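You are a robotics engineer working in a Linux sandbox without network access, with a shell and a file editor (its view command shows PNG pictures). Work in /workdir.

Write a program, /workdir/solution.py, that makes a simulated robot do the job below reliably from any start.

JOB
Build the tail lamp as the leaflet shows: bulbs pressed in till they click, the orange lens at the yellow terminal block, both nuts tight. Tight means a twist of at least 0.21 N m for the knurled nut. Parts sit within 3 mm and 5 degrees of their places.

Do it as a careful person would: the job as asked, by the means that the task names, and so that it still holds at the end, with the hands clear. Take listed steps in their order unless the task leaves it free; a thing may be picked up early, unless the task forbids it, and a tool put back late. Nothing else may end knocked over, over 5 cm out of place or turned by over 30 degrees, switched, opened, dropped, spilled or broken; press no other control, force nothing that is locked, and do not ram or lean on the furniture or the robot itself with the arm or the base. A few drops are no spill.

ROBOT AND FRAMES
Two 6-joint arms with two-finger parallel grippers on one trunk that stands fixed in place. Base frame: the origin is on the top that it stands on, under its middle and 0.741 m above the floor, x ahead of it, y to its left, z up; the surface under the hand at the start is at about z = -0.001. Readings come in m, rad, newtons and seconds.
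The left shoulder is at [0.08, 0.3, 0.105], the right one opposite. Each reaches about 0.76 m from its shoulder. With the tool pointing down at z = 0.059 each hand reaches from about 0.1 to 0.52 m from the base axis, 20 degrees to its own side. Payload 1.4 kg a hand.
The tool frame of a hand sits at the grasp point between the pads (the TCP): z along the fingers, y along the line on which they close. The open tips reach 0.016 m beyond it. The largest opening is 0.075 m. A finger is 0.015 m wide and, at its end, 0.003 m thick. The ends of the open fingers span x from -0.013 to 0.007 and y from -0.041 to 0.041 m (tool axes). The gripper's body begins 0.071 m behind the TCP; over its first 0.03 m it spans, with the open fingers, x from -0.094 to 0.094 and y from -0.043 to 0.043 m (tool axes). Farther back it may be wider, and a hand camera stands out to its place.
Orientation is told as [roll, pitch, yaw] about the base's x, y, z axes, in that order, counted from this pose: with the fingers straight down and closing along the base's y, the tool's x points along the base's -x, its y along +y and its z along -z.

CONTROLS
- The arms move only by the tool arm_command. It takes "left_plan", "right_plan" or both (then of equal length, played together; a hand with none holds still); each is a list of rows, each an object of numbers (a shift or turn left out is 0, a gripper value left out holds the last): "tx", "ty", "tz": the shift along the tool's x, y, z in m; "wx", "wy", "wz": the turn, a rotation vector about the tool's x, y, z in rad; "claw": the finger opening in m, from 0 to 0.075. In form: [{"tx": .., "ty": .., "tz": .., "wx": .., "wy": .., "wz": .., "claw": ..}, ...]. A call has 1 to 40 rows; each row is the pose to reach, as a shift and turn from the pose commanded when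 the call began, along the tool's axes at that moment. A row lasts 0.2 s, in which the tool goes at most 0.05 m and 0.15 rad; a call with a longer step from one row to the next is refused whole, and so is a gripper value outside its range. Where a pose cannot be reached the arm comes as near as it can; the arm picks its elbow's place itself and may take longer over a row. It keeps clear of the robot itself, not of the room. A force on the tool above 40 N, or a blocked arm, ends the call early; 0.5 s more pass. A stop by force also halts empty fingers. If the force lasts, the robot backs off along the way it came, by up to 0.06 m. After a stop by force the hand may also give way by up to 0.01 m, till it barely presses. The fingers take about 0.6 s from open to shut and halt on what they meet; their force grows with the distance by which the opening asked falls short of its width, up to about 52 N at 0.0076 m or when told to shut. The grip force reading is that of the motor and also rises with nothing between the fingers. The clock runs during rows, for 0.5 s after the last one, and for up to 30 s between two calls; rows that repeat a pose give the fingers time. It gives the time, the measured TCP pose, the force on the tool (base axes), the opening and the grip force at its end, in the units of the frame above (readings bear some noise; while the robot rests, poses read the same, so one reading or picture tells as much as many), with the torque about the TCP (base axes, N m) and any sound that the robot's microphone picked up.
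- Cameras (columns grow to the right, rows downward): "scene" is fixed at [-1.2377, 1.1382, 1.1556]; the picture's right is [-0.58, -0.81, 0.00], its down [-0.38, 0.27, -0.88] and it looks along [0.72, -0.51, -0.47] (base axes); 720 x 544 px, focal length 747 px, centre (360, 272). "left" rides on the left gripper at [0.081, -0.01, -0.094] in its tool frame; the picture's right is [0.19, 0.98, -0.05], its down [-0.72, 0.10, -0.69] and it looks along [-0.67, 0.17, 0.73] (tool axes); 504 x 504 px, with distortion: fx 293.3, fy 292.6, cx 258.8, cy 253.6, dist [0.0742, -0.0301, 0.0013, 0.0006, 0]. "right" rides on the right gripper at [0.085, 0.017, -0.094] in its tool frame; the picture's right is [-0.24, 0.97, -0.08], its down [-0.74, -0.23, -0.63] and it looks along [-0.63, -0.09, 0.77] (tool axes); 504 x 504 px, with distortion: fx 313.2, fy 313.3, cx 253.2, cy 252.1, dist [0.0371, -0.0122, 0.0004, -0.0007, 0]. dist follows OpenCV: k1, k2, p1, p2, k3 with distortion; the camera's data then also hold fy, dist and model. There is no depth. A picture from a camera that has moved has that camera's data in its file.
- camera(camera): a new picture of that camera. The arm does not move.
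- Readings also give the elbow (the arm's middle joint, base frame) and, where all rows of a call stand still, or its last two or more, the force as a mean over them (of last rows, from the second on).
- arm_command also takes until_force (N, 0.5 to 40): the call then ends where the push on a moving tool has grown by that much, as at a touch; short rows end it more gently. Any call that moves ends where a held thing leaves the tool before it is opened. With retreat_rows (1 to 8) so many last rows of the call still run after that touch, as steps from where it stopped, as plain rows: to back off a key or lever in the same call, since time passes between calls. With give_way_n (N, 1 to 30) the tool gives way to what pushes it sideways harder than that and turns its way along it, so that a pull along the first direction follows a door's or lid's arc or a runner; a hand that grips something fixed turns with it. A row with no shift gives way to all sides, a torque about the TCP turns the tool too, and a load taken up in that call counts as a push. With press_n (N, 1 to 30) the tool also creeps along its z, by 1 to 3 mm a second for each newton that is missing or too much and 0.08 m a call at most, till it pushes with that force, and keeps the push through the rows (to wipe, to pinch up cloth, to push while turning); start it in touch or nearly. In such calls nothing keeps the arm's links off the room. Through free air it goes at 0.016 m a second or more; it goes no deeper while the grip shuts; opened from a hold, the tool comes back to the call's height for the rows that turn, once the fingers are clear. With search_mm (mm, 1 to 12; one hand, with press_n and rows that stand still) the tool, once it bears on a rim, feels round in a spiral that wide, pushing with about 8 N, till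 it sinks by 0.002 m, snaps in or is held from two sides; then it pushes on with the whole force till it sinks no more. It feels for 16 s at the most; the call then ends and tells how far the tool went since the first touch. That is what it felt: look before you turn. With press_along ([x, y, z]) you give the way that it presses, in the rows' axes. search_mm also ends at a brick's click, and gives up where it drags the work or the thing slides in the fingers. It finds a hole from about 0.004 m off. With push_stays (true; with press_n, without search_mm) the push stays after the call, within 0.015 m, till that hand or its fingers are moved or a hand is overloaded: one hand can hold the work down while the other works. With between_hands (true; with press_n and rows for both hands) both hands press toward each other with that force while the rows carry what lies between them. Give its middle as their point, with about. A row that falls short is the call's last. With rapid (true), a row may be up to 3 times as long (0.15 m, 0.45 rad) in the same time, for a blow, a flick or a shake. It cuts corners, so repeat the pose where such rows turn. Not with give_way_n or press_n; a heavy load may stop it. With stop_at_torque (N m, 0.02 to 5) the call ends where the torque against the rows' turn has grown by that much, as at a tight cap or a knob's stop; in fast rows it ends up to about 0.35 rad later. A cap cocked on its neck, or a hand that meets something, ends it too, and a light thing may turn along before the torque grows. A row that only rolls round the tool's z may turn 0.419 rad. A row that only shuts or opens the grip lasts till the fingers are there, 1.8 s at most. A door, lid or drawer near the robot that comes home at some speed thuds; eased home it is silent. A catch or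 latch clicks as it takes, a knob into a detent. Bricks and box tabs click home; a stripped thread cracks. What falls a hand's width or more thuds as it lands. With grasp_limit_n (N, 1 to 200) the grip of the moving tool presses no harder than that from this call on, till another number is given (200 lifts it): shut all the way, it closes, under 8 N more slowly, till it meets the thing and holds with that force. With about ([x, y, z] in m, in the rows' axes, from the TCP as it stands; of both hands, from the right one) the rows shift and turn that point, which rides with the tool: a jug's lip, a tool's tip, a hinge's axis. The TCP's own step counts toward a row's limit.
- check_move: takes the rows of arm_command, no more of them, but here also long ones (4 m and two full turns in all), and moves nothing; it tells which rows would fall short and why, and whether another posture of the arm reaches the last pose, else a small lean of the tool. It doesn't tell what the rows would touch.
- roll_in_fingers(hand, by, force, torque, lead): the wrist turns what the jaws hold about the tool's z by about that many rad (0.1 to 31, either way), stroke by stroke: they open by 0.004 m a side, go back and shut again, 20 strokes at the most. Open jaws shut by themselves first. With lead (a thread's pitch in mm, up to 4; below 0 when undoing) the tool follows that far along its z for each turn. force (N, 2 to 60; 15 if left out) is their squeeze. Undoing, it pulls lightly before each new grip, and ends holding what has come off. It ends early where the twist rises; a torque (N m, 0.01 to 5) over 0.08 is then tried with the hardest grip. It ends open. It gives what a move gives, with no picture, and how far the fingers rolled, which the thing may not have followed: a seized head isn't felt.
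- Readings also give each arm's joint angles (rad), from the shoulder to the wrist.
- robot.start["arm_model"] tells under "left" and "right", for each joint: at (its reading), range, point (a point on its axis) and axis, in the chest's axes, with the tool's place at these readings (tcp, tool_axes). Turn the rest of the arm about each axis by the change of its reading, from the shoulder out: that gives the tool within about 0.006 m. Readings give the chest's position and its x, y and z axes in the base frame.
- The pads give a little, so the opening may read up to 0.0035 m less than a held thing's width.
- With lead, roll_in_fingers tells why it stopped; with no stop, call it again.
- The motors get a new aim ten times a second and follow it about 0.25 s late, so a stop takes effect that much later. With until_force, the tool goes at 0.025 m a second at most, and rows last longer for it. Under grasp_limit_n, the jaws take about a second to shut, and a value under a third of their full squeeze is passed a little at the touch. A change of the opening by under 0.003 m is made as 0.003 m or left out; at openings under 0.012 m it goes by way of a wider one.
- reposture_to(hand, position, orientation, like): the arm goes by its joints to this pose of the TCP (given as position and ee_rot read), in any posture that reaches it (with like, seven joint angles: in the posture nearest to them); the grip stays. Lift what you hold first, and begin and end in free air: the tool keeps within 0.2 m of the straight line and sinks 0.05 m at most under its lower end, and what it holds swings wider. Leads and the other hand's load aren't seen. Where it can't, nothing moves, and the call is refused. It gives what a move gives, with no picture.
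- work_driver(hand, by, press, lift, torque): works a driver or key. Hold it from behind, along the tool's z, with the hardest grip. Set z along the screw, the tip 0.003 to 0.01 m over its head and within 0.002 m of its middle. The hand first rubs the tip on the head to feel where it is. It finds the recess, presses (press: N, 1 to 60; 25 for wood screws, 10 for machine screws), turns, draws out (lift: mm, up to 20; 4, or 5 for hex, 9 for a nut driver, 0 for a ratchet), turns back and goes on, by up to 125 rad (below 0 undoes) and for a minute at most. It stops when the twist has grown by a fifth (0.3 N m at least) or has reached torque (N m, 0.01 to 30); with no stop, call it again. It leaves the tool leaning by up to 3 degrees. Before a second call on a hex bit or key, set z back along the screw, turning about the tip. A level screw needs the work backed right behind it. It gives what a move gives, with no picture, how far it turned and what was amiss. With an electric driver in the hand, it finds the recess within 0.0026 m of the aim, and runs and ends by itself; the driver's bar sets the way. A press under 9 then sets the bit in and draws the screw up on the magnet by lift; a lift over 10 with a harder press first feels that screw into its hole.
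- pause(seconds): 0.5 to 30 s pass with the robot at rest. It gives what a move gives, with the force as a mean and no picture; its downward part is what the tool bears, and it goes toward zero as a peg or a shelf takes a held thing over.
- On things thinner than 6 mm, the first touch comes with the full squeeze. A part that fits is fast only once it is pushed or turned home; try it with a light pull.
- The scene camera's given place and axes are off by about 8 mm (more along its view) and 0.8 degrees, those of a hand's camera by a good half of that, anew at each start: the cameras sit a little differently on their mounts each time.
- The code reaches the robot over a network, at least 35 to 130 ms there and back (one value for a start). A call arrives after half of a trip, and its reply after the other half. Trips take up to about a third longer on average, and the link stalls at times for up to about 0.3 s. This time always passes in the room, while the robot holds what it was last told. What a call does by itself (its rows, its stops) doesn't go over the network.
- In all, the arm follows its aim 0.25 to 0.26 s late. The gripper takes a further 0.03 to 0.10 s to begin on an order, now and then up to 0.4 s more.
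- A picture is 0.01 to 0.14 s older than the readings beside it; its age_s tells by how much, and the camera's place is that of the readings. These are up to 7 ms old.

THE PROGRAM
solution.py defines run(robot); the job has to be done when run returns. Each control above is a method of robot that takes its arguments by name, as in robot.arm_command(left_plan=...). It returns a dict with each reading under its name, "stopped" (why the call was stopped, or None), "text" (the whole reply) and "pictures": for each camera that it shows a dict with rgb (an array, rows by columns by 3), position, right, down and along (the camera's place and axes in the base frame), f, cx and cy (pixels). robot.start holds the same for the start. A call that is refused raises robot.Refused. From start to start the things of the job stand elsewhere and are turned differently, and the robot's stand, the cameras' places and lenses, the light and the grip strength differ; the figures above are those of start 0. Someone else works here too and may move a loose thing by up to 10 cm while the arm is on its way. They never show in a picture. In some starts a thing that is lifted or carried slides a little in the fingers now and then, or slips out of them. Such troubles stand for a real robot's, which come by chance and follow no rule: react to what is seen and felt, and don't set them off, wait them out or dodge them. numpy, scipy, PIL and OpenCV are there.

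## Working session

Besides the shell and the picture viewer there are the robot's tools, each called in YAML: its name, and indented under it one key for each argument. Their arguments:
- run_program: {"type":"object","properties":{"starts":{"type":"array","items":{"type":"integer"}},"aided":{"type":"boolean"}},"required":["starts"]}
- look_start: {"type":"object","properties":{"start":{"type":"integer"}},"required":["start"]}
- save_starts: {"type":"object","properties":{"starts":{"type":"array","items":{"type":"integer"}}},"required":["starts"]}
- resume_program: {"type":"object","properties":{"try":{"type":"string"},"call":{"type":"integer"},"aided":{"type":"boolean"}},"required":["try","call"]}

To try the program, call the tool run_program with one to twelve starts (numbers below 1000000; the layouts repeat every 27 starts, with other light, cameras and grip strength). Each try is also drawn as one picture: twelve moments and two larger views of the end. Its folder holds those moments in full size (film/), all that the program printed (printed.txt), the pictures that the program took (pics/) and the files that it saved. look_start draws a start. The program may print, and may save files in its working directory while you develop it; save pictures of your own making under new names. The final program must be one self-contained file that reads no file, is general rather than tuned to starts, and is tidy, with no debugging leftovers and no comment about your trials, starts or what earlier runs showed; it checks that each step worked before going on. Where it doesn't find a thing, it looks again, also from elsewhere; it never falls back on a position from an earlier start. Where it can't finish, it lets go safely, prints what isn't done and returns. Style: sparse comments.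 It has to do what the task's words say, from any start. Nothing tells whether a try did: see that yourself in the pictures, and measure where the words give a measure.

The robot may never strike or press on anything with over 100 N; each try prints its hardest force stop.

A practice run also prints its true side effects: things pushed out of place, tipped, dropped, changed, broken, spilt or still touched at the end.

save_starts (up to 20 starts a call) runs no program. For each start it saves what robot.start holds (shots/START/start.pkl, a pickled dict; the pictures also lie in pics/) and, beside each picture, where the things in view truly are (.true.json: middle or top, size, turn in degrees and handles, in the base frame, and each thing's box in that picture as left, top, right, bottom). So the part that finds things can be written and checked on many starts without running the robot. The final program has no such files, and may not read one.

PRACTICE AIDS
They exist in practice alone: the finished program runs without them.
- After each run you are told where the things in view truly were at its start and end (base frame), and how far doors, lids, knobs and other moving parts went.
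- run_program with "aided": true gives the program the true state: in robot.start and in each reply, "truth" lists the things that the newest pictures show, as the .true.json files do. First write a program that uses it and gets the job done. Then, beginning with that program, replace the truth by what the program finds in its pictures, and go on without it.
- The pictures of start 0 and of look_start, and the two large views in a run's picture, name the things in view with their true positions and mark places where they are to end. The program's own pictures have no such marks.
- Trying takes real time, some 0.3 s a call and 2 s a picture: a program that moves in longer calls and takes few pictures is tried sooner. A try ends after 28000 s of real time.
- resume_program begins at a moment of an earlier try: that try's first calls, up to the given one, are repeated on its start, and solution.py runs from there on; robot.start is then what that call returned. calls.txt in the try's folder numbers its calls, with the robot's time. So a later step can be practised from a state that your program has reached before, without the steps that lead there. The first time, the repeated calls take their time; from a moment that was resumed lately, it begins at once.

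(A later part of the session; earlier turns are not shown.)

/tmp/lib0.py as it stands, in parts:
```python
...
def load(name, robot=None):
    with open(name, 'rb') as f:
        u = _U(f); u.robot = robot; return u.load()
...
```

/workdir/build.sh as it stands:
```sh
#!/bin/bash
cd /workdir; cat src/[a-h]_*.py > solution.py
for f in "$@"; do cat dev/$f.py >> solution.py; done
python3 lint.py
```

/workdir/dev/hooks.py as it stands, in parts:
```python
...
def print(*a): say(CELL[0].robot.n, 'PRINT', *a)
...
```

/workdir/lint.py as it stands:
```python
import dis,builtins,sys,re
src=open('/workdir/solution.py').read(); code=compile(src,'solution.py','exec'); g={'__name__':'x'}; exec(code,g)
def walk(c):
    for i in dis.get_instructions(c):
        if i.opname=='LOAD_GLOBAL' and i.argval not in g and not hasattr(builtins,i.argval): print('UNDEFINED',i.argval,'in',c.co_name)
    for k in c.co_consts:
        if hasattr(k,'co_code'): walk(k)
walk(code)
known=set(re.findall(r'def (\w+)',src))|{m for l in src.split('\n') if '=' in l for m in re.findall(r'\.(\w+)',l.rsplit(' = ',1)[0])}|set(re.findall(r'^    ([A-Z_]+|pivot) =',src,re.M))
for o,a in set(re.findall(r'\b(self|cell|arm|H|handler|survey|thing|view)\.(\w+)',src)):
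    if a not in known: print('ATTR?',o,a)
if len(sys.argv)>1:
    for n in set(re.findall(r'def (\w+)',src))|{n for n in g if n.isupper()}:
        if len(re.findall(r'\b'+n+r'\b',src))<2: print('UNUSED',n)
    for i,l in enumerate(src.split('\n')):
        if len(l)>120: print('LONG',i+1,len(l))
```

```bash
cd /workdir && cat src/f_survey.py; cat dev/hooks.py dev/r_p5.py dev/r_x.py
```

```text
# ---------------------------------------------------------------- finding the parts

def patches(z):
    return grid((-95, -84, -28, 28, 84, 95), (-19, 19), (z,))


MARKS = {**{f'{tint} lens': [(tint, ring(11, 27))] for tint in ('orange', 'red', 'white')},
         'nut': [('brass', ring(8, 16.3))], 'bulb': [('white', ring(8.5, 34))],
         'reflector': [], 'gasket': [('cork', patches(6.2))], 'bezel': [('black', patches(5))]}
LENSES = ('orange lens', 'red lens', 'white lens')
SMALL_PARTS = {**dict.fromkeys(LENSES, 1), 'bulb': 3, 'nut': 2}


def credit(thing, views, scene):
    """From 0 to 1, how well outline and colours bear the thing out."""
    P, good = agreement(thing, views, scene)
    share, count = good.sum() / (len(good) + 4), len(good)
    if thing.kind in PLATES:
        x, y, _ = thing.local(P).T
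        features = [good[(np.digitize(x, (-90, -28, 28, 90)) == i) & (np.abs(y) < 27)] for i in range(5)]
        shares = [feature.mean() for feature in features if len(feature) > 7]
        share = (share + min(shares)) / 2 + 0.05 if len(shares) > 2 else 0
    for tint, P in MARKS[thing.name]:
        shares, counts = tint_share(tint, thing.at(P), views, scene + [thing])
        share *= min(1, (shares @ counts + 1) / (counts.sum() + 1) / 0.6)
    return share * min(1, count / 25)


class Survey:
    def __init__(self, cell):
        self.cell = cell

    def run(self, views):
        cell = self.cell
        self.find_block(views)
        self.find_leaflet([view for view in views if view.arm is cell.right])
        cell.add('holders', cell.board.T)
        self.find_plates(PLATES, cell.board.at([505, 10, 10]))
        cell.park(cell.right)
        views = [view for view in views if view.arm is cell.left]
        views += [self.glance(cell.left, cell.board.at([x, y, 10]))
                  for x, y in ((130, 80), (-30, 110), (-160, 110), (-190, -40))]
        for name, count in SMALL_PARTS.items():
            self.search(name, self.places(cell.board.at([0, 30, 0]), (0.2, 0.28)), views, count)
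        cell.floor = cell.board.T[2, 3] + 0.04

    def find_plates(self, names, middle):
        cell, missing = self.cell, list(names)
        for azimuth, x, y in ((3.1, 0, 0), (-1.5, 0.04, 0), (1.5, -0.04, 0), (0, 0.08, 0.05), (3.1, 0, -0.08),
                              (-1.5, 0, 0.1), (3.1, 0.12, 0), (1.5, -0.08, 0)):
            view = self.glance(cell.right, middle + [x, y, 0], bearing(azimuth, 0.3), 0.3, 0.12)
            missing = [name for name in missing if not self.search(name, self.places(middle, (0.18, 0.12)), [view])]
            if not missing:
                break

    def glance(self, arm, point, toward=Z, distance=0.23, size=0.06):
        cell = self.cell
        view = cell.look(arm, point + ring(size, 0, 6), toward, distance, loose=0.45)
        cell.anchor([view])
        return view

    def find_block(self, views):
        """Turns the housing's frame so that the terminal block is at its negative end."""
        housing, spots = self.cell.housing, BLOCK + grid((-10, 0, 10), (-4, 2), (0,))
        here, there = (tint_share('brass', housing.at(spots * [s, s, 1]), views, [housing])[0].mean() for s in (1, -1))
        if abs(here - there) < 0.2:
            raise Setback('the yellow terminal block was not found')
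        if there > here:
            housing.T = housing.T @ pose(R=about(Z, np.pi))
        housing.seat = housing.T
        self.cell.add('block', housing.T).ride(housing).seat = np.eye(4)

    def find_leaflet(self, views):
        cell, guesses = self.cell, []
        leaflet, others = Thing('leaflet', np.eye(4), MM), [cell.housing]
        places = cell.board.at(grid(np.arange(0, 400, 4), np.arange(135, 300, 4), (2 - BOARD,)))
        for yaw in np.radians(np.arange(-6, 7, 2)):
            leaflet.T = pose(R=about(Z, yaw) @ cell.board.T[:3, :3] @ about(X, LEAFLET_LEAN))
            scores = sweep(leaflet, places, views, others, 2.5, tile=0.2)
            guesses += [(scores[i], shifted(leaflet.T, places[i])) for i in peaks(places, scores, 0.03, 2)]
        if best_fit(leaflet, best_of(guesses, 4), views, others, spread(0.004, 0.002, 0.01, 0.02)) > 0.35:
            cell.leaflet.T = leaflet.T

    def places(self, middle, half, step=0.003):
        P = middle + grid(*(np.arange(-h, h, step) for h in half), (0,))
        P[:, 2] = self.cell.ground(P)
        return P

    def proposals(self, name, places, views):
        cell, kind = self.cell, name.split()[-1]
        probe = Thing('glass' if kind == 'bulb' else kind, np.eye(4), cell.k)
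        tint, mark = ('white', 0 * Z) if kind == 'bulb' else (MARKS[name][0][0], MARKS[name][0][1][0] * cell.k)
        if kind == 'bulb':
            places = np.vstack([places + z * cell.k * Z for z in (GLASS_R, 18, GLASS)])
        for other in cell.things:
            places = places[other.distance(places + probe.pivot) > 0.003]
        shares, counts = tint_share(tint, places + mark, views, cell.things)
        places = places[shares >= 0.5]
        if not len(places):
            return []
        scores = sweep(probe, places, views, cell.things, 2.5)
        count, foot = (12, GLASS * cell.k * Z) if kind == 'bulb' else (6, 0 * Z)
        return [pose(places[i] - foot) for i in peaks(places, scores, 0.014, count) if scores[i] > 0.08]

    def plate_proposals(self, name, places, views):
        cell, guesses = self.cell, []
        probe = Thing(name, np.eye(4), cell.k)
        places = np.unique(np.round(places / 0.006), axis=0) * [0.006, 0.006, 0] + cell.board.at(10 * Z) * Z
        for yaw in np.radians(np.arange(-24, 25, 3)):
            probe.T = pose(R=about(Z, yaw) @ cell.board.T[:3, :3])
            scores = sweep(probe, places, views, [], 4, tile=0.15)
            guesses += [(scores[i], shifted(probe.T, places[i])) for i in peaks(places, scores, 0.02, 6)]
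        scores, poses = map(np.array, zip(*guesses))
        return poses[peaks(put(poses, np.outer([-0.1, 0.1], X)).reshape(-1, 6), scores, 0.03, 5)]

    def examine(self, thing, views):
        """Fits a proposed thing to the views, in whichever way it lies."""
        scene, T = self.cell.things, thing.T
        if thing.kind in PLATES:
            track(thing, views, scene, spread(0.003, 0.004, 0.04, 0.025), draws=600, count=2)
        elif thing.kind == 'bulb':
            glass = Thing('glass', pose(thing.pivot), thing.k)
            if best_fit(glass, [glass.T], views, scene, spread(0.003, 0.004, 0, 0)) < 0.35:
                return 0
            thing.T = shifted(glass.T, -GLASS * thing.k * Z)
            axes = unit(np.vstack([Z] + [ring(1, z, 20) for z in (0.7, 0.18, -0.18)]))
            axes = axes[glass.T[2, 3] - GLASS * thing.k * axes[:, 2] > self.cell.table - 0.004]
            starts = [thing.T] + orient_bulb(thing, axes, views, scene)
            best_fit(thing, starts, views, scene, spread(0.003, 0.004, 0.12, 0.12))
        elif 0.25 < best_fit(thing, [T], views, scene, spread(0.003, 0.004, 0.04, 0)) < 0.72:
            guesses, upright = [], thing.T
            places = T[:3, 3] + grid(*[np.arange(-12, 13, 1.5)] * 2, np.arange(-6, 7, 2)) * MM
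            for R in turn(ring(0.24, 0)):
                thing.T = pose(R=R)
                scores = sweep(thing, places, views, [], 1.5, tile=1)
                guesses.append((scores.max(), pose(places[scores.argmax()], R)))
            best_fit(thing, [upright] + best_of(guesses, 2), views, scene, spread(0.003, 0.004, 0.1, 0))
        return credit(thing, views, scene) * len(views) / (len(views) + 0.3)

    def is_known(self, thing):
        return any(other.kind == thing.kind and other.distance(thing.pivot) < 0.006 for other in self.cell.things)

    def search(self, name, places, views, wanted=1, guesses=()):
        """Adds up to so many things of that name that the views show at the places."""
        cell, found, taken = self.cell, [], []
        for T in [*guesses, *(self.plate_proposals if name in PLATES else self.proposals)(name, places, views)]:
            thing = Thing(name.split()[-1], T, cell.k, name)
            near = sorted((v for v in views if v.sees(T[:3, 3])), key=lambda v: norm(v.eye - T[:3, 3]))[:6]
            if near:
                found.append((self.examine(thing, near), thing))
        for merit, thing in sorted(found, key=lambda entry: -entry[0]):
            if len(taken) < wanted and merit > 0.55 and not self.is_known(thing):
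                taken.append(thing)
                cell.things.append(thing)
                cell.racks.setdefault(name, thing.T)
        return taken

    def gather(self, name, guesses):
        """All parts of that name; those whose place is not known are looked for."""
        known = [thing for thing in self.cell.things if thing.name == name]
        return known + [self.hunt(name, guesses) for _ in range(len(known), SMALL_PARTS.get(name, 1))]

    def hunt(self, name, guesses):
        """Looks for a missing part, first where it was seen last, then all over the table."""
        cell = self.cell
        guesses = [cell.last_seen.get(name, cell.board.T), *guesses]
        last = guesses[0][:3, 3]
        spots = cell.board.at(grid((-280, -120, 40, 200, 360, 520), (-70, 90), (0,)))
        for spot in [np.r_[last[:2], spots[0, 2]], *sorted(spots, key=lambda spot: norm(spot - last))]:
            arm = cell.left if spot[1] > -0.03 else cell.right
            cell.park(cell.other(arm))
            azimuth = np.arctan2(*(arm.base - spot)[1::-1]) + RNG.uniform(-0.5, 0.5)
            views = [self.glance(arm, spot, bearing(azimuth + side, 0.4), 0.25) for side in (-1, 1)]
            found = self.search(name, self.places(spot, (0.16, 0.16)), views, 1, guesses)
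            if found:
                return found[0]
        raise Setback(f'the {name} was not found')


class Spy:
    def __init__(self, robot, n=0):
        self.r, self.n, self.start, self.Refused, self.log, self.truth = robot, n, robot.start, robot.Refused, [], {}
    def __getattr__(self, name):
        f = getattr(self.r, name)
        def call(**k):
            self.n += 1
            r = f(**k)
            for t in r.get('truth', []): self.truth[t['name']] = t
            if name == 'check_move':
                if 'fall short' in r['text']: say(self.n, 'CHECK', r['text'][:260])
            elif name != 'camera':
                self.log.append((self.n, name, k, {a: b for a, b in r.items() if a not in ('pictures', 'truth')}))
                odd = {a: b for a, b in r.items() if not a.startswith(('left_', 'right_', 'chest', 'time', 'text', 'pictures', 'truth')) and 'joints allow' not in a and b}
                if odd: say(self.n, name, odd)
            return r
        return call
SHOT = [0]
def snap(cell, views, things, tag, point=None, scale=2):
    ims = [overlay(v, things, cell.things, scale, None if point is None else (point, 800)) for v in views]
    SHOT[0] += 1; cv2.imwrite(f'o{cell.robot.n:04d}_{tag.replace(" ", "_")}.jpg', np.hstack(ims))
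def rel(cell, t):
    M = inv(cell.housing.T) @ t.T
    return f'{M[:3, 3] / cell.k} ax {np.degrees(M[:2, 2])} yaw {np.degrees(np.arctan2(M[1, 0], M[0, 0])):.2f}'
def _wrap(cls, name, after):
    f = getattr(cls, name)
    def g(self, *a, **k):
        r = f(self, *a, **k); after(self, r, *a, **k); return r
    setattr(cls, name, g)
def _obs(self, views, arm):
    c, t = self.cell, arm.held
    dump((c, views, t, arm), c.robot, f'd{c.robot.n:04d}_obs.pkl')
    say(c.robot.n, 'observe', t.name, rel(c, t), 'sup', np.array([support(x, [v], c.things) for x in (t, c.housing) for v in views]).ravel(), 'trim', twist_of(arm.trim, arm.tool[:3, 3]) * 1e3, 'grip', arm.grip[:3, 3] * 1e3, np.degrees(turn_of(arm.grip[:3, :3] @ FINGERS_DOWN)), 'H', c.housing.T[:2, 3] * 1e3)
    snap(c, views, c.lamp + [t], 'obs_' + t.name, *((None, 2) if t.kind in PLATES else (t.T[:3, 3], 3)))
_wrap(Hands, 'observe', _obs)
_settle = Arm.settle
def settle(self, T, points, tol, *a, **k):
    n, e = self.robot.n, self.error(T, points, tol); r = _settle(self, T, points, tol, *a, **k)
    say(self.robot.n, '  settle', self.side, f'{e:.1f} -> {self.error(T, points, tol):.1f} in', self.robot.n - n, ((put(T, points) - put(self.tool, points)) * 1e3).ravel()); return r
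Arm.settle = settle
_track = track
def track(thing, views, scene, doubt, **k):
    T = thing.T; r = _track(thing, views, scene, doubt, **k)
    caller = sys._getframe(1).f_code.co_name
    if caller != 'examine':
        if caller != 'check_hold' or r < 0.65: say('  track', caller, thing.name, f'{r:.2f} credit {credit(thing, views, scene) if thing.name in MARKS else 0:.2f}', twist_of(thing.T @ inv(T), thing.pivot) * 1e3)
        if caller != 'check_hold' or r < 0.65: snap(CELL[0], views, [thing], caller + '_' + thing.name)
        if caller == 'verify': say(CELL[0].robot.n, 'VERIFY', thing.name, f'{r:.2f}', rel(CELL[0], thing))
        if caller != 'check_hold' or r < 0.6: dump((CELL[0], views, thing, T), CELL[0].robot, f'd{CELL[0].robot.n:04d}_{caller}.pkl')
    return r
CELL = [None]
def save(cell, tag, *more):
    dump((cell, cell.robot.n, cell.robot.start, more), cell.robot, f'ck_{tag}.pkl'); say('CHECKPOINT', tag, cell.robot.n)
def restore(robot, run, tag):
    spy = Spy(robot)
    cell, spy.n, spy.start, more = load(f'/workdir/runs/{run}_start{os.getcwd().split("start")[-1].split("_")[0]}/ck_{tag}.pkl', spy)
    CELL[0] = cell; cell.__dict__.setdefault('failed_grips', [])
    for a in cell.arms: a.ahead = []; a.__dict__.setdefault('placed', False); a.at_rest = False
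    for t in cell.lamp:
        if t.seat is None and t.kind in ('housing', 'block'): t.seat = t.relative
    return (cell, *more)
def holes(cell, t):
    M = inv(cell.housing.T) @ t.T
    P = put(M, np.outer(STUDS, X) * cell.k) / cell.k
    P = P[np.argsort(P[:, 0])]
    return f'{(P - np.outer(STUDS, X) - 55.9 * Z).ravel()} roll {np.degrees(M[1, 2]):.1f}'
def _before(cls, name, before):
    f = getattr(cls, name)
    def g(self, *a, **k):
        before(self, *a, **k); return f(self, *a, **k)
    setattr(cls, name, g)
JOB = [None]
def left_to_do(job): return [(f.name, f.x) for f in job.undone]
def _att(self):
    say(self.cell.robot.n, 'STEP', self.name, self.x, f'cpu {time.process_time():.0f}'); save(self.cell, f'{self.cell.robot.n}', left_to_do(JOB[0]))
_before(Fitting, 'attempt', _att)
_before(Fitting, 'enter', lambda s: save(s.cell, f'{s.cell.robot.n}', left_to_do(JOB[0])))
_before(Fitting, 'screw_on', lambda s: save(s.cell, f'{s.cell.robot.n}', left_to_do(JOB[0])))
def print(*a): say(CELL[0].robot.n, 'PRINT', *a)
_before(Hands, 'grasp', lambda s, arm, t, plan: say(s.cell.robot.n, 'GRASP', arm.side, t.name, t.pivot * 1e3, t.axis, f'cost {plan[0]:.1f} tilt', np.degrees(plan[2][0, 2]).round(), 'gap', round(plan[3] * 1e3)))
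_examine = Survey.examine
SEEN = []
def examine(self, thing, views):
    r = _examine(self, thing, views); SEEN.append((r, thing)); return r
Survey.examine = examine
def _search(self, r, name, places, views, wanted=1, guesses=()):
    c = self.cell; say(c.robot.n, 'SEARCH', name, [t.pivot * 1e3 for t in r], np.array(sorted([m for m, _ in SEEN])[::-1][:wanted + 2]), f'cpu {time.process_time():.0f}'); SEEN.clear()
    if sys._getframe(2).f_code.co_name == 'hunt':
        snap(c, views, r + c.lamp, 'hunt_' + name); dump((c, views, name, places[::7], r), c.robot, f'd{c.robot.n:04d}_hunt.pkl')
_wrap(Survey, 'search', _search)
def begin(robot):
    job = JOB[0] = Job(Spy(robot)); CELL[0] = job.cell; job.prepare(); save(job.cell, 'survey', left_to_do(job))
    return job
def resume(robot, run, tag):
    cell, steps = restore(robot, run, tag)
    job = JOB[0] = Job.__new__(Job); job.cell, job.hands = cell, Hands(cell)
    job.fittings = [Fitting(cell, *s) for s in Job.STEPS]
    for f in job.fittings:
        if (f.name, f.x) not in steps: f.thing = min((t for t in cell.lamp if t.name == f.name), key=lambda t: abs(t.seat[0, 3] / cell.k - f.x))
    return job
_turn_nut = Fitting.turn_nut
def turn_nut(self, stroke, near):
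    log = self.cell.robot.log; n = len(log); r = _turn_nut(self, stroke, near)
    say(self.cell.robot.n, 'TURN', f'{self.place_of(self.thing)[1]:.1f}', len(stroke), r, ' '.join(f'{e[3][self.arm.side + "_moment"][2] * 100:.0f}' for e in log[n + 1:]))
    return r
Fitting.turn_nut = turn_nut
_lift = Hands.lift
def lift(self, arm):
    log = self.cell.robot.log; n = len(log); z = arm.reading[2, 3]; name = arm.held.name
    try: _lift(self, arm)
    finally:
        r = log[n][3]
        if name in PLATES: say(self.cell.robot.n, 'LIFT', name, f"{(r[arm.side + '_position'][2] - z) * 1e3:.1f}", r[arm.side + '_contact_force'], r[arm.side + '_moment'])
Hands.lift = lift
def _prep(self, r): save(self.cell, 'survey', left_to_do(self))
_wrap(Job, 'prepare', _prep)
def _init(self, r, robot): JOB[0] = self; CELL[0] = self.cell
_wrap(Job, '__init__', _init)
_run = run
def run(robot):
    try: _run(Spy(robot))
    except Exception: say('EXC', traceback.format_exc())
    import resource; say(f'cpu {time.process_time():.0f} rss {resource.getrusage(0).ru_maxrss // 1024}')
    pickle.dump(CELL[0].robot.log, open('calls.pkl', 'wb'))
def run(robot):
    try:
        job = resume(robot, '041', 440); cell = job.cell; L, R = cell.arms; H = job.hands
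        job.recover()
        F = Fitting(cell, 'bezel', 0); F.take(); H.lift(R); H.check_hold(R, cell.photo(R)); b = F.thing
        rack = cell.racks['bezel']
        goals = [pose([x, -0.1, z], about(Z, yaw) @ about(X, a) @ FINGERS_DOWN) for x in (0.3, 0.35) for z in (0.18, 0.22) for a in (1.0, 0.8) for yaw in (0, 0.4, -0.4)]
        q = R.joints_for(np.array(goals)); cell.travel(R, q[R.leeway(q) > 0.05]); ims = []
        for x, d in ((0, 0.22), (95, 0.15), (-95, 0.15)):
            try:
                v = cell.look(L, b.at(ring(30, 0, 4) + x * X), unit(-b.axis * [1, 1, 0] + 0.1 * Z), d, ignore=cell.things)
                ims.append(overlay(v, [b], [], 2, (b.at(x * X), 700))); dump((v, b), cell.robot, f'under{x}.pkl')
            except Setback as e: say(e)
        cv2.imwrite('side.jpg', np.hstack(ims))
    except Exception: say('EXC', traceback.format_exc())
```

```bash
cd /workdir && ./build.sh dbg hooks r_p5 && ls shots/26 shots/26/pics && python3 - <<'E'
import json,glob,os
import numpy as np
rows=[]
for s in sorted(map(int,os.listdir('shots'))):
    th={}
    for f in glob.glob(f'shots/{s}/pics/*.true.json'):
        d=json.load(open(f))
        for t in (d if isinstance(d,list) else d.get('things',d)):
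            th[t['name']]=t
    if s==26: print(list(th)); print([t for n,t in th.items() if 'bezel' in n or 'board' in n])
E
```

```text
shots/26:
pics
start.pkl

shots/26/pics:
000_left.json
000_left.png
000_left.true.json
000_right.json
000_right.png
000_right.true.json
000_scene.json
000_scene.png
000_scene.true.json
['lamp housing', 'reflector plate', 'cork gasket', 'lamp bezel', 'orange lens', 'red lens', 'white lens', 'push-in bulb', 'knurled nut', 'plate board', 'lamp board', 'tail lamp leaflet']
[{'name': 'lamp bezel', 'centre': [0.407, -0.3, 0.012], 'size': [0.249, 0.054, 0.008], 'yaw': 87.0, 'tilt': 0, 'foot_top_z': [0.008, 0.016]}, {'name': 'plate board', 'centre': [0.317, -0.295, 0.002], 'size': [0.325, 0.276, 0.017], 'yaw': -93.0, 'tilt': 0, 'foot_top_z': [-0.007, 0.01]}, {'name': 'lamp board', 'centre': [0.347, 0.21, 0.001], 'size': [0.409, 0.253, 0.017], 'yaw': -93.0, 'tilt': 0, 'foot_top_z': [-0.007, 0.009], 'box': [-2, -27, 535, 258]}]
```

```bash
cd /workdir
python3 - <<'E'
import json,glob,os
import numpy as np
rows={}
for s in sorted(map(int,os.listdir('shots'))):
    th={}
    for f in glob.glob(f'shots/{s}/pics/*.true.json'):
        d=json.load(open(f))
        for t in (d if isinstance(d,list) else d.get('things',d)):
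            th[t['name']]=t
    try:
        b,p,g,r=th['lamp bezel'],th['plate board'],th['cork gasket'],th['reflector plate']
    except KeyError: continue
    k=b['size'][0]/0.256
    a=np.radians(p['yaw']); R=np.array([[np.cos(a),np.sin(a)],[-np.sin(a),np.cos(a)]])
    loc=R@(np.array(b['centre'][:2])-p['centre'][:2])*1e3/k
    rows.setdefault(s%27,[]).append(f"{s}: k{k:.2f} loc {loc.round(0)} dyaw {(b['yaw']-p['yaw']+90)%180-90:.0f} tilt {b['tilt']} dz {(b['foot_top_z'][0]-p['foot_top_z'][1])*1e3:.0f}")
for l in sorted(rows): print(l,' | '.join(rows[l]))
E
```

```text
0 0: k1.04 loc [-16.  78.] dyaw 0 tilt 7 dz -11 | 27: k1.04 loc [-16.  78.] dyaw 0 tilt 7 dz -11 | 108: k1.04 loc [-16.  78.] dyaw 0 tilt 7 dz -11 | 135: k1.04 loc [-16.  78.] dyaw 0 tilt 7 dz -11
1 1: k1.06 loc [ 1. 75.] dyaw 0 tilt 0 dz -3 | 28: k1.06 loc [ 1. 75.] dyaw 0 tilt 0 dz -3 | 109: k1.06 loc [ 1. 75.] dyaw 0 tilt 0 dz -3 | 136: k1.06 loc [ 1. 75.] dyaw 0 tilt 0 dz -3
2 2: k0.99 loc [ 8. 79.] dyaw -1 tilt 0 dz -2 | 29: k0.99 loc [ 8. 79.] dyaw -1 tilt 0 dz -2 | 110: k0.99 loc [ 8. 79.] dyaw -1 tilt 0 dz -2 | 137: k0.99 loc [ 8. 79.] dyaw -1 tilt 0 dz -2
3 3: k0.98 loc [ 0. 88.] dyaw 0 tilt 0 dz -3 | 111: k0.98 loc [ 0. 88.] dyaw 0 tilt 0 dz -3 | 138: k0.98 loc [ 0. 88.] dyaw 0 tilt 0 dz -3
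4 4: k0.93 loc [ 1. 87.] dyaw 0 tilt 0 dz -3 | 112: k0.93 loc [ 1. 87.] dyaw 0 tilt 0 dz -3 | 139: k0.93 loc [ 1. 87.] dyaw 0 tilt 0 dz -3
5 5: k1.00 loc [ 1. 80.] dyaw 0 tilt 0 dz -3 | 113: k1.00 loc [ 1. 80.] dyaw 0 tilt 0 dz -3 | 140: k1.00 loc [ 1. 80.] dyaw 0 tilt 0 dz -3
6 6: k1.03 loc [-0. 87.] dyaw 0 tilt 0 dz -3 | 114: k1.03 loc [-0. 87.] dyaw 0 tilt 0 dz -3 | 141: k1.03 loc [-0. 87.] dyaw 0 tilt 0 dz -3
7 7: k0.94 loc [-1. 93.] dyaw 1 tilt 0 dz -3 | 115: k0.94 loc [-1. 93.] dyaw 1 tilt 0 dz -3 | 142: k0.94 loc [-1. 93.] dyaw 1 tilt 0 dz -3
8 8: k0.96 loc [ 0. 92.] dyaw 0 tilt 0 dz -3 | 116: k0.96 loc [ 0. 92.] dyaw 0 tilt 0 dz -3 | 143: k0.96 loc [ 0. 92.] dyaw 0 tilt 0 dz -3
9 9: k0.94 loc [-1. 90.] dyaw 0 tilt 0 dz -3 | 117: k0.94 loc [-1. 90.] dyaw 0 tilt 0 dz -3 | 144: k0.94 loc [-1. 90.] dyaw 0 tilt 0 dz -3
10 10: k0.93 loc [-5. 98.] dyaw 4 tilt 0 dz -3 | 118: k0.93 loc [-5. 98.] dyaw 4 tilt 0 dz -3 | 145: k0.93 loc [-5. 98.] dyaw 4 tilt 0 dz -3
11 11: k1.07 loc [-0. 80.] dyaw 0 tilt 0 dz -3 | 119: k1.07 loc [-0. 80.] dyaw 0 tilt 0 dz -3 | 146: k1.07 loc [-0. 80.] dyaw 0 tilt 0 dz -3
12 12: k1.05 loc [ 1. 84.] dyaw 0 tilt 0 dz -3 | 120: k1.05 loc [ 1. 84.] dyaw 0 tilt 0 dz -3 | 147: k1.05 loc [ 1. 84.] dyaw 0 tilt 0 dz -3
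13 13: k1.07 loc [-1. 78.] dyaw -2 tilt 0 dz -3 | 121: k1.07 loc [-1. 78.] dyaw -2 tilt 0 dz -3 | 148: k1.07 loc [-1. 78.] dyaw -2 tilt 0 dz -3
14 14: k0.98 loc [ 1. 83.] dyaw 0 tilt 0 dz -3 | 122: k0.98 loc [ 1. 83.] dyaw 0 tilt 0 dz -3 | 149: k0.98 loc [ 1. 83.] dyaw 0 tilt 0 dz -3
15 15: k0.98 loc [ -4. 109.] dyaw -15 tilt 0 dz -3 | 123: k0.98 loc [ -4. 109.] dyaw -15 tilt 0 dz -3 | 150: k0.98 loc [ -4. 109.] dyaw -15 tilt 0 dz -3
16 16: k0.94 loc [  2. 108.] dyaw -9 tilt 0 dz 0 | 124: k0.94 loc [  2. 108.] dyaw -9 tilt 0 dz 0 | 151: k0.94 loc [  2. 108.] dyaw -9 tilt 0 dz 0
17 17: k1.08 loc [ 0. 76.] dyaw 0 tilt 0 dz -3 | 125: k1.08 loc [ 0. 76.] dyaw 0 tilt 0 dz -3 | 152: k1.08 loc [ 0. 76.] dyaw 0 tilt 0 dz -3
18 18: k1.02 loc [ 0. 78.] dyaw 0 tilt 0 dz -3 | 126: k1.02 loc [ 0. 78.] dyaw 0 tilt 0 dz -3 | 153: k1.02 loc [ 0. 78.] dyaw 0 tilt 0 dz -3
19 19: k0.96 loc [-1. 96.] dyaw -6 tilt 0 dz -3 | 100: k0.96 loc [-1. 96.] dyaw -6 tilt 0 dz -3 | 127: k0.96 loc [-1. 96.] dyaw -6 tilt 0 dz -3 | 154: k0.96 loc [-1. 96.] dyaw -6 tilt 0 dz -3
20 20: k1.05 loc [-0. 83.] dyaw 0 tilt 0 dz -4 | 101: k1.05 loc [-0. 83.] dyaw 0 tilt 0 dz -4 | 128: k1.05 loc [-0. 83.] dyaw 0 tilt 0 dz -4 | 155: k1.05 loc [-0. 83.] dyaw 0 tilt 0 dz -4
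21 21: k0.94 loc [ 1. 90.] dyaw 0 tilt 0 dz -3 | 102: k0.94 loc [ 1. 90.] dyaw 0 tilt 0 dz -3 | 129: k0.94 loc [ 1. 90.] dyaw 0 tilt 0 dz -3 | 156: k0.94 loc [ 1. 90.] dyaw 0 tilt 0 dz -3
22 22: k1.04 loc [-9. 85.] dyaw -2 tilt 0 dz -3 | 103: k1.04 loc [-9. 85.] dyaw -2 tilt 0 dz -3 | 130: k1.04 loc [-9. 85.] dyaw -2 tilt 0 dz -3 | 157: k1.04 loc [-9. 85.] dyaw -2 tilt 0 dz -3
23 23: k1.05 loc [12. 82.] dyaw 4 tilt 0 dz -3 | 104: k1.05 loc [12. 82.] dyaw 4 tilt 0 dz -3 | 131: k1.05 loc [12. 82.] dyaw 4 tilt 0 dz -3 | 158: k1.05 loc [12. 82.] dyaw 4 tilt 0 dz -3
24 24: k1.02 loc [-3. 90.] dyaw 0 tilt 0 dz -3 | 105: k1.02 loc [-3. 90.] dyaw 0 tilt 0 dz -3 | 132: k1.02 loc [-3. 90.] dyaw 0 tilt 0 dz -3 | 159: k1.02 loc [-3. 90.] dyaw 0 tilt 0 dz -3
25 25: k1.01 loc [ 1. 83.] dyaw 0 tilt 0 dz -3 | 106: k1.01 loc [ 1. 83.] dyaw 0 tilt 0 dz -3 | 133: k1.01 loc [ 1. 83.] dyaw 0 tilt 0 dz -3
26 26: k0.97 loc [ 0. 93.] dyaw 0 tilt 0 dz -2 | 107: k0.97 loc [ 0. 93.] dyaw 0 tilt 0 dz -2 | 134: k0.97 loc [ 0. 93.] dyaw 0 tilt 0 dz -2
```

```bash
cd /workdir && for d in runs/03[89]_start* runs/04[01]_start*; do echo "$d: $(grep -h -E 'PRINT Setback|left the tool' $d/log.txt 2>/dev/null | sed -E 's/.*PRINT Setback: //; s/.*(left the tool).*/\1/' | cut -c1-44 | tr '\n' '|' | cut -c1-330)"; done; grep -l 'left the tool' runs/*/log.txt | wc -l; ls runs | wc -l
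```

```text
runs/038_start162: 
runs/038_start164: 
runs/038_start165: the left arm has no clear way.|the left arm has no clear way.|the left arm has no clear way.|the bulb has slipped.|the bulb has to be laid down and gripped ane|the bulb has slipped.|a pose is out of reach.|the white lens does not go in.|the left arm has no clear way.|
runs/038_start166: the bulb has slipped.|the bulb has slipped.|the bulb has slipped.|the bulb has slipped.|the bulb does not sit in its place.|the bulb cannot be gripped as it lies.|the bulb was not found.|the bulb was not found.|the bulb was not found.|the bulb was not found.|
runs/038_start167: the bulb is no longer where it was seen.|the bulb has to be laid down and gripped ane|the bulb does not sit in its place.|the bulb was not found.|the bulb was not found.|the bulb was not found.|the bulb was not found.|the bulb was not found.|
runs/038_start168: the bulb does not go in.|the bulb could not be reached as it lies.|the bulb could not be reached as it lies.|the bulb could not be reached as it lies.|the bulb could not be reached as it lies.|the orange lens is no longer where it was se|
runs/038_start169: the left arm has no clear way.|the bulb does not sit in its place.|the bulb was not found.|the bulb was not found.|the bulb cannot be gripped as it lies.|the bulb was not found.|the bulb was not found.|the bulb was not found.|the bulb was not found.|
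runs/038_start170: the bulb has slipped.|
runs/038_start171: the bulb does not sit in its place.|the bulb is no longer where it was seen.|the bulb is no longer where it was seen.|the bulb is no longer where it was seen.|the bulb is no longer where it was seen.|the bulb is no longer where it was seen.|the bulb is no longer where it was seen.|the bulb is no longer where it was seen.|
runs/038_start172: the right arm has no clear way.|
runs/038_start173: the bulb cannot be gripped as it lies.|the bulb cannot be gripped as it lies.|the bulb cannot be gripped as it lies.|the bulb cannot be gripped as it lies.|the bulb cannot be gripped as it lies.|a pose is out of reach.|the bulb has slipped.|
runs/038_start174: the bulb has slipped.|the bulb has slipped.|the bulb is no longer where it was seen.|the bulb has to be laid down and gripped ane|the bulb does not sit in its place.|the bulb cannot be gripped as it lies.|the bulb was not found.|the bulb was not found.|
runs/039_start175: 
runs/039_start176: left the tool|the reflector has slipped.|the bulb is no longer where it was seen.|
runs/039_start177: the nut does not get tight.|the nut does not go in.|the nut does not go in.|the nut does not go in.|
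runs/039_start178: 
runs/039_start179: 
runs/039_start180: left the tool|the right arm was stopped on its way.|the bulb is no longer where it was seen.|the bulb is no longer where it was seen.|the bulb is no longer where it was seen.|left the tool|the bezel has slipped.|a pose is out of reach.|the bezel does not sit in its place.|
runs/039_start181: 
runs/039_start183: 
runs/040_start179: 
runs/041_start184: 
runs/041_start185: the bulb is no longer where it was seen.|
runs/041_start186: row 1 steps farther than a row can; nothing |the left arm was stopped on its way.|the bezel does not sit in its place.|the bezel does not sit in its place.|the bezel does not sit in its place.|the bezel does not sit in its place.|
runs/041_start193: the bulb is no longer where it was seen.|
runs/041_start194: the red lens is no longer where it was seen.|the red lens does not sit in its place.|the red lens does not go in.|the red lens does not sit in its place.|the red lens does not sit in its place.|
runs/041_start196: 
runs/041_start198: the bezel does not sit in its place.|
runs/041_start201: the nut is no longer where it was seen.|
5
91
```

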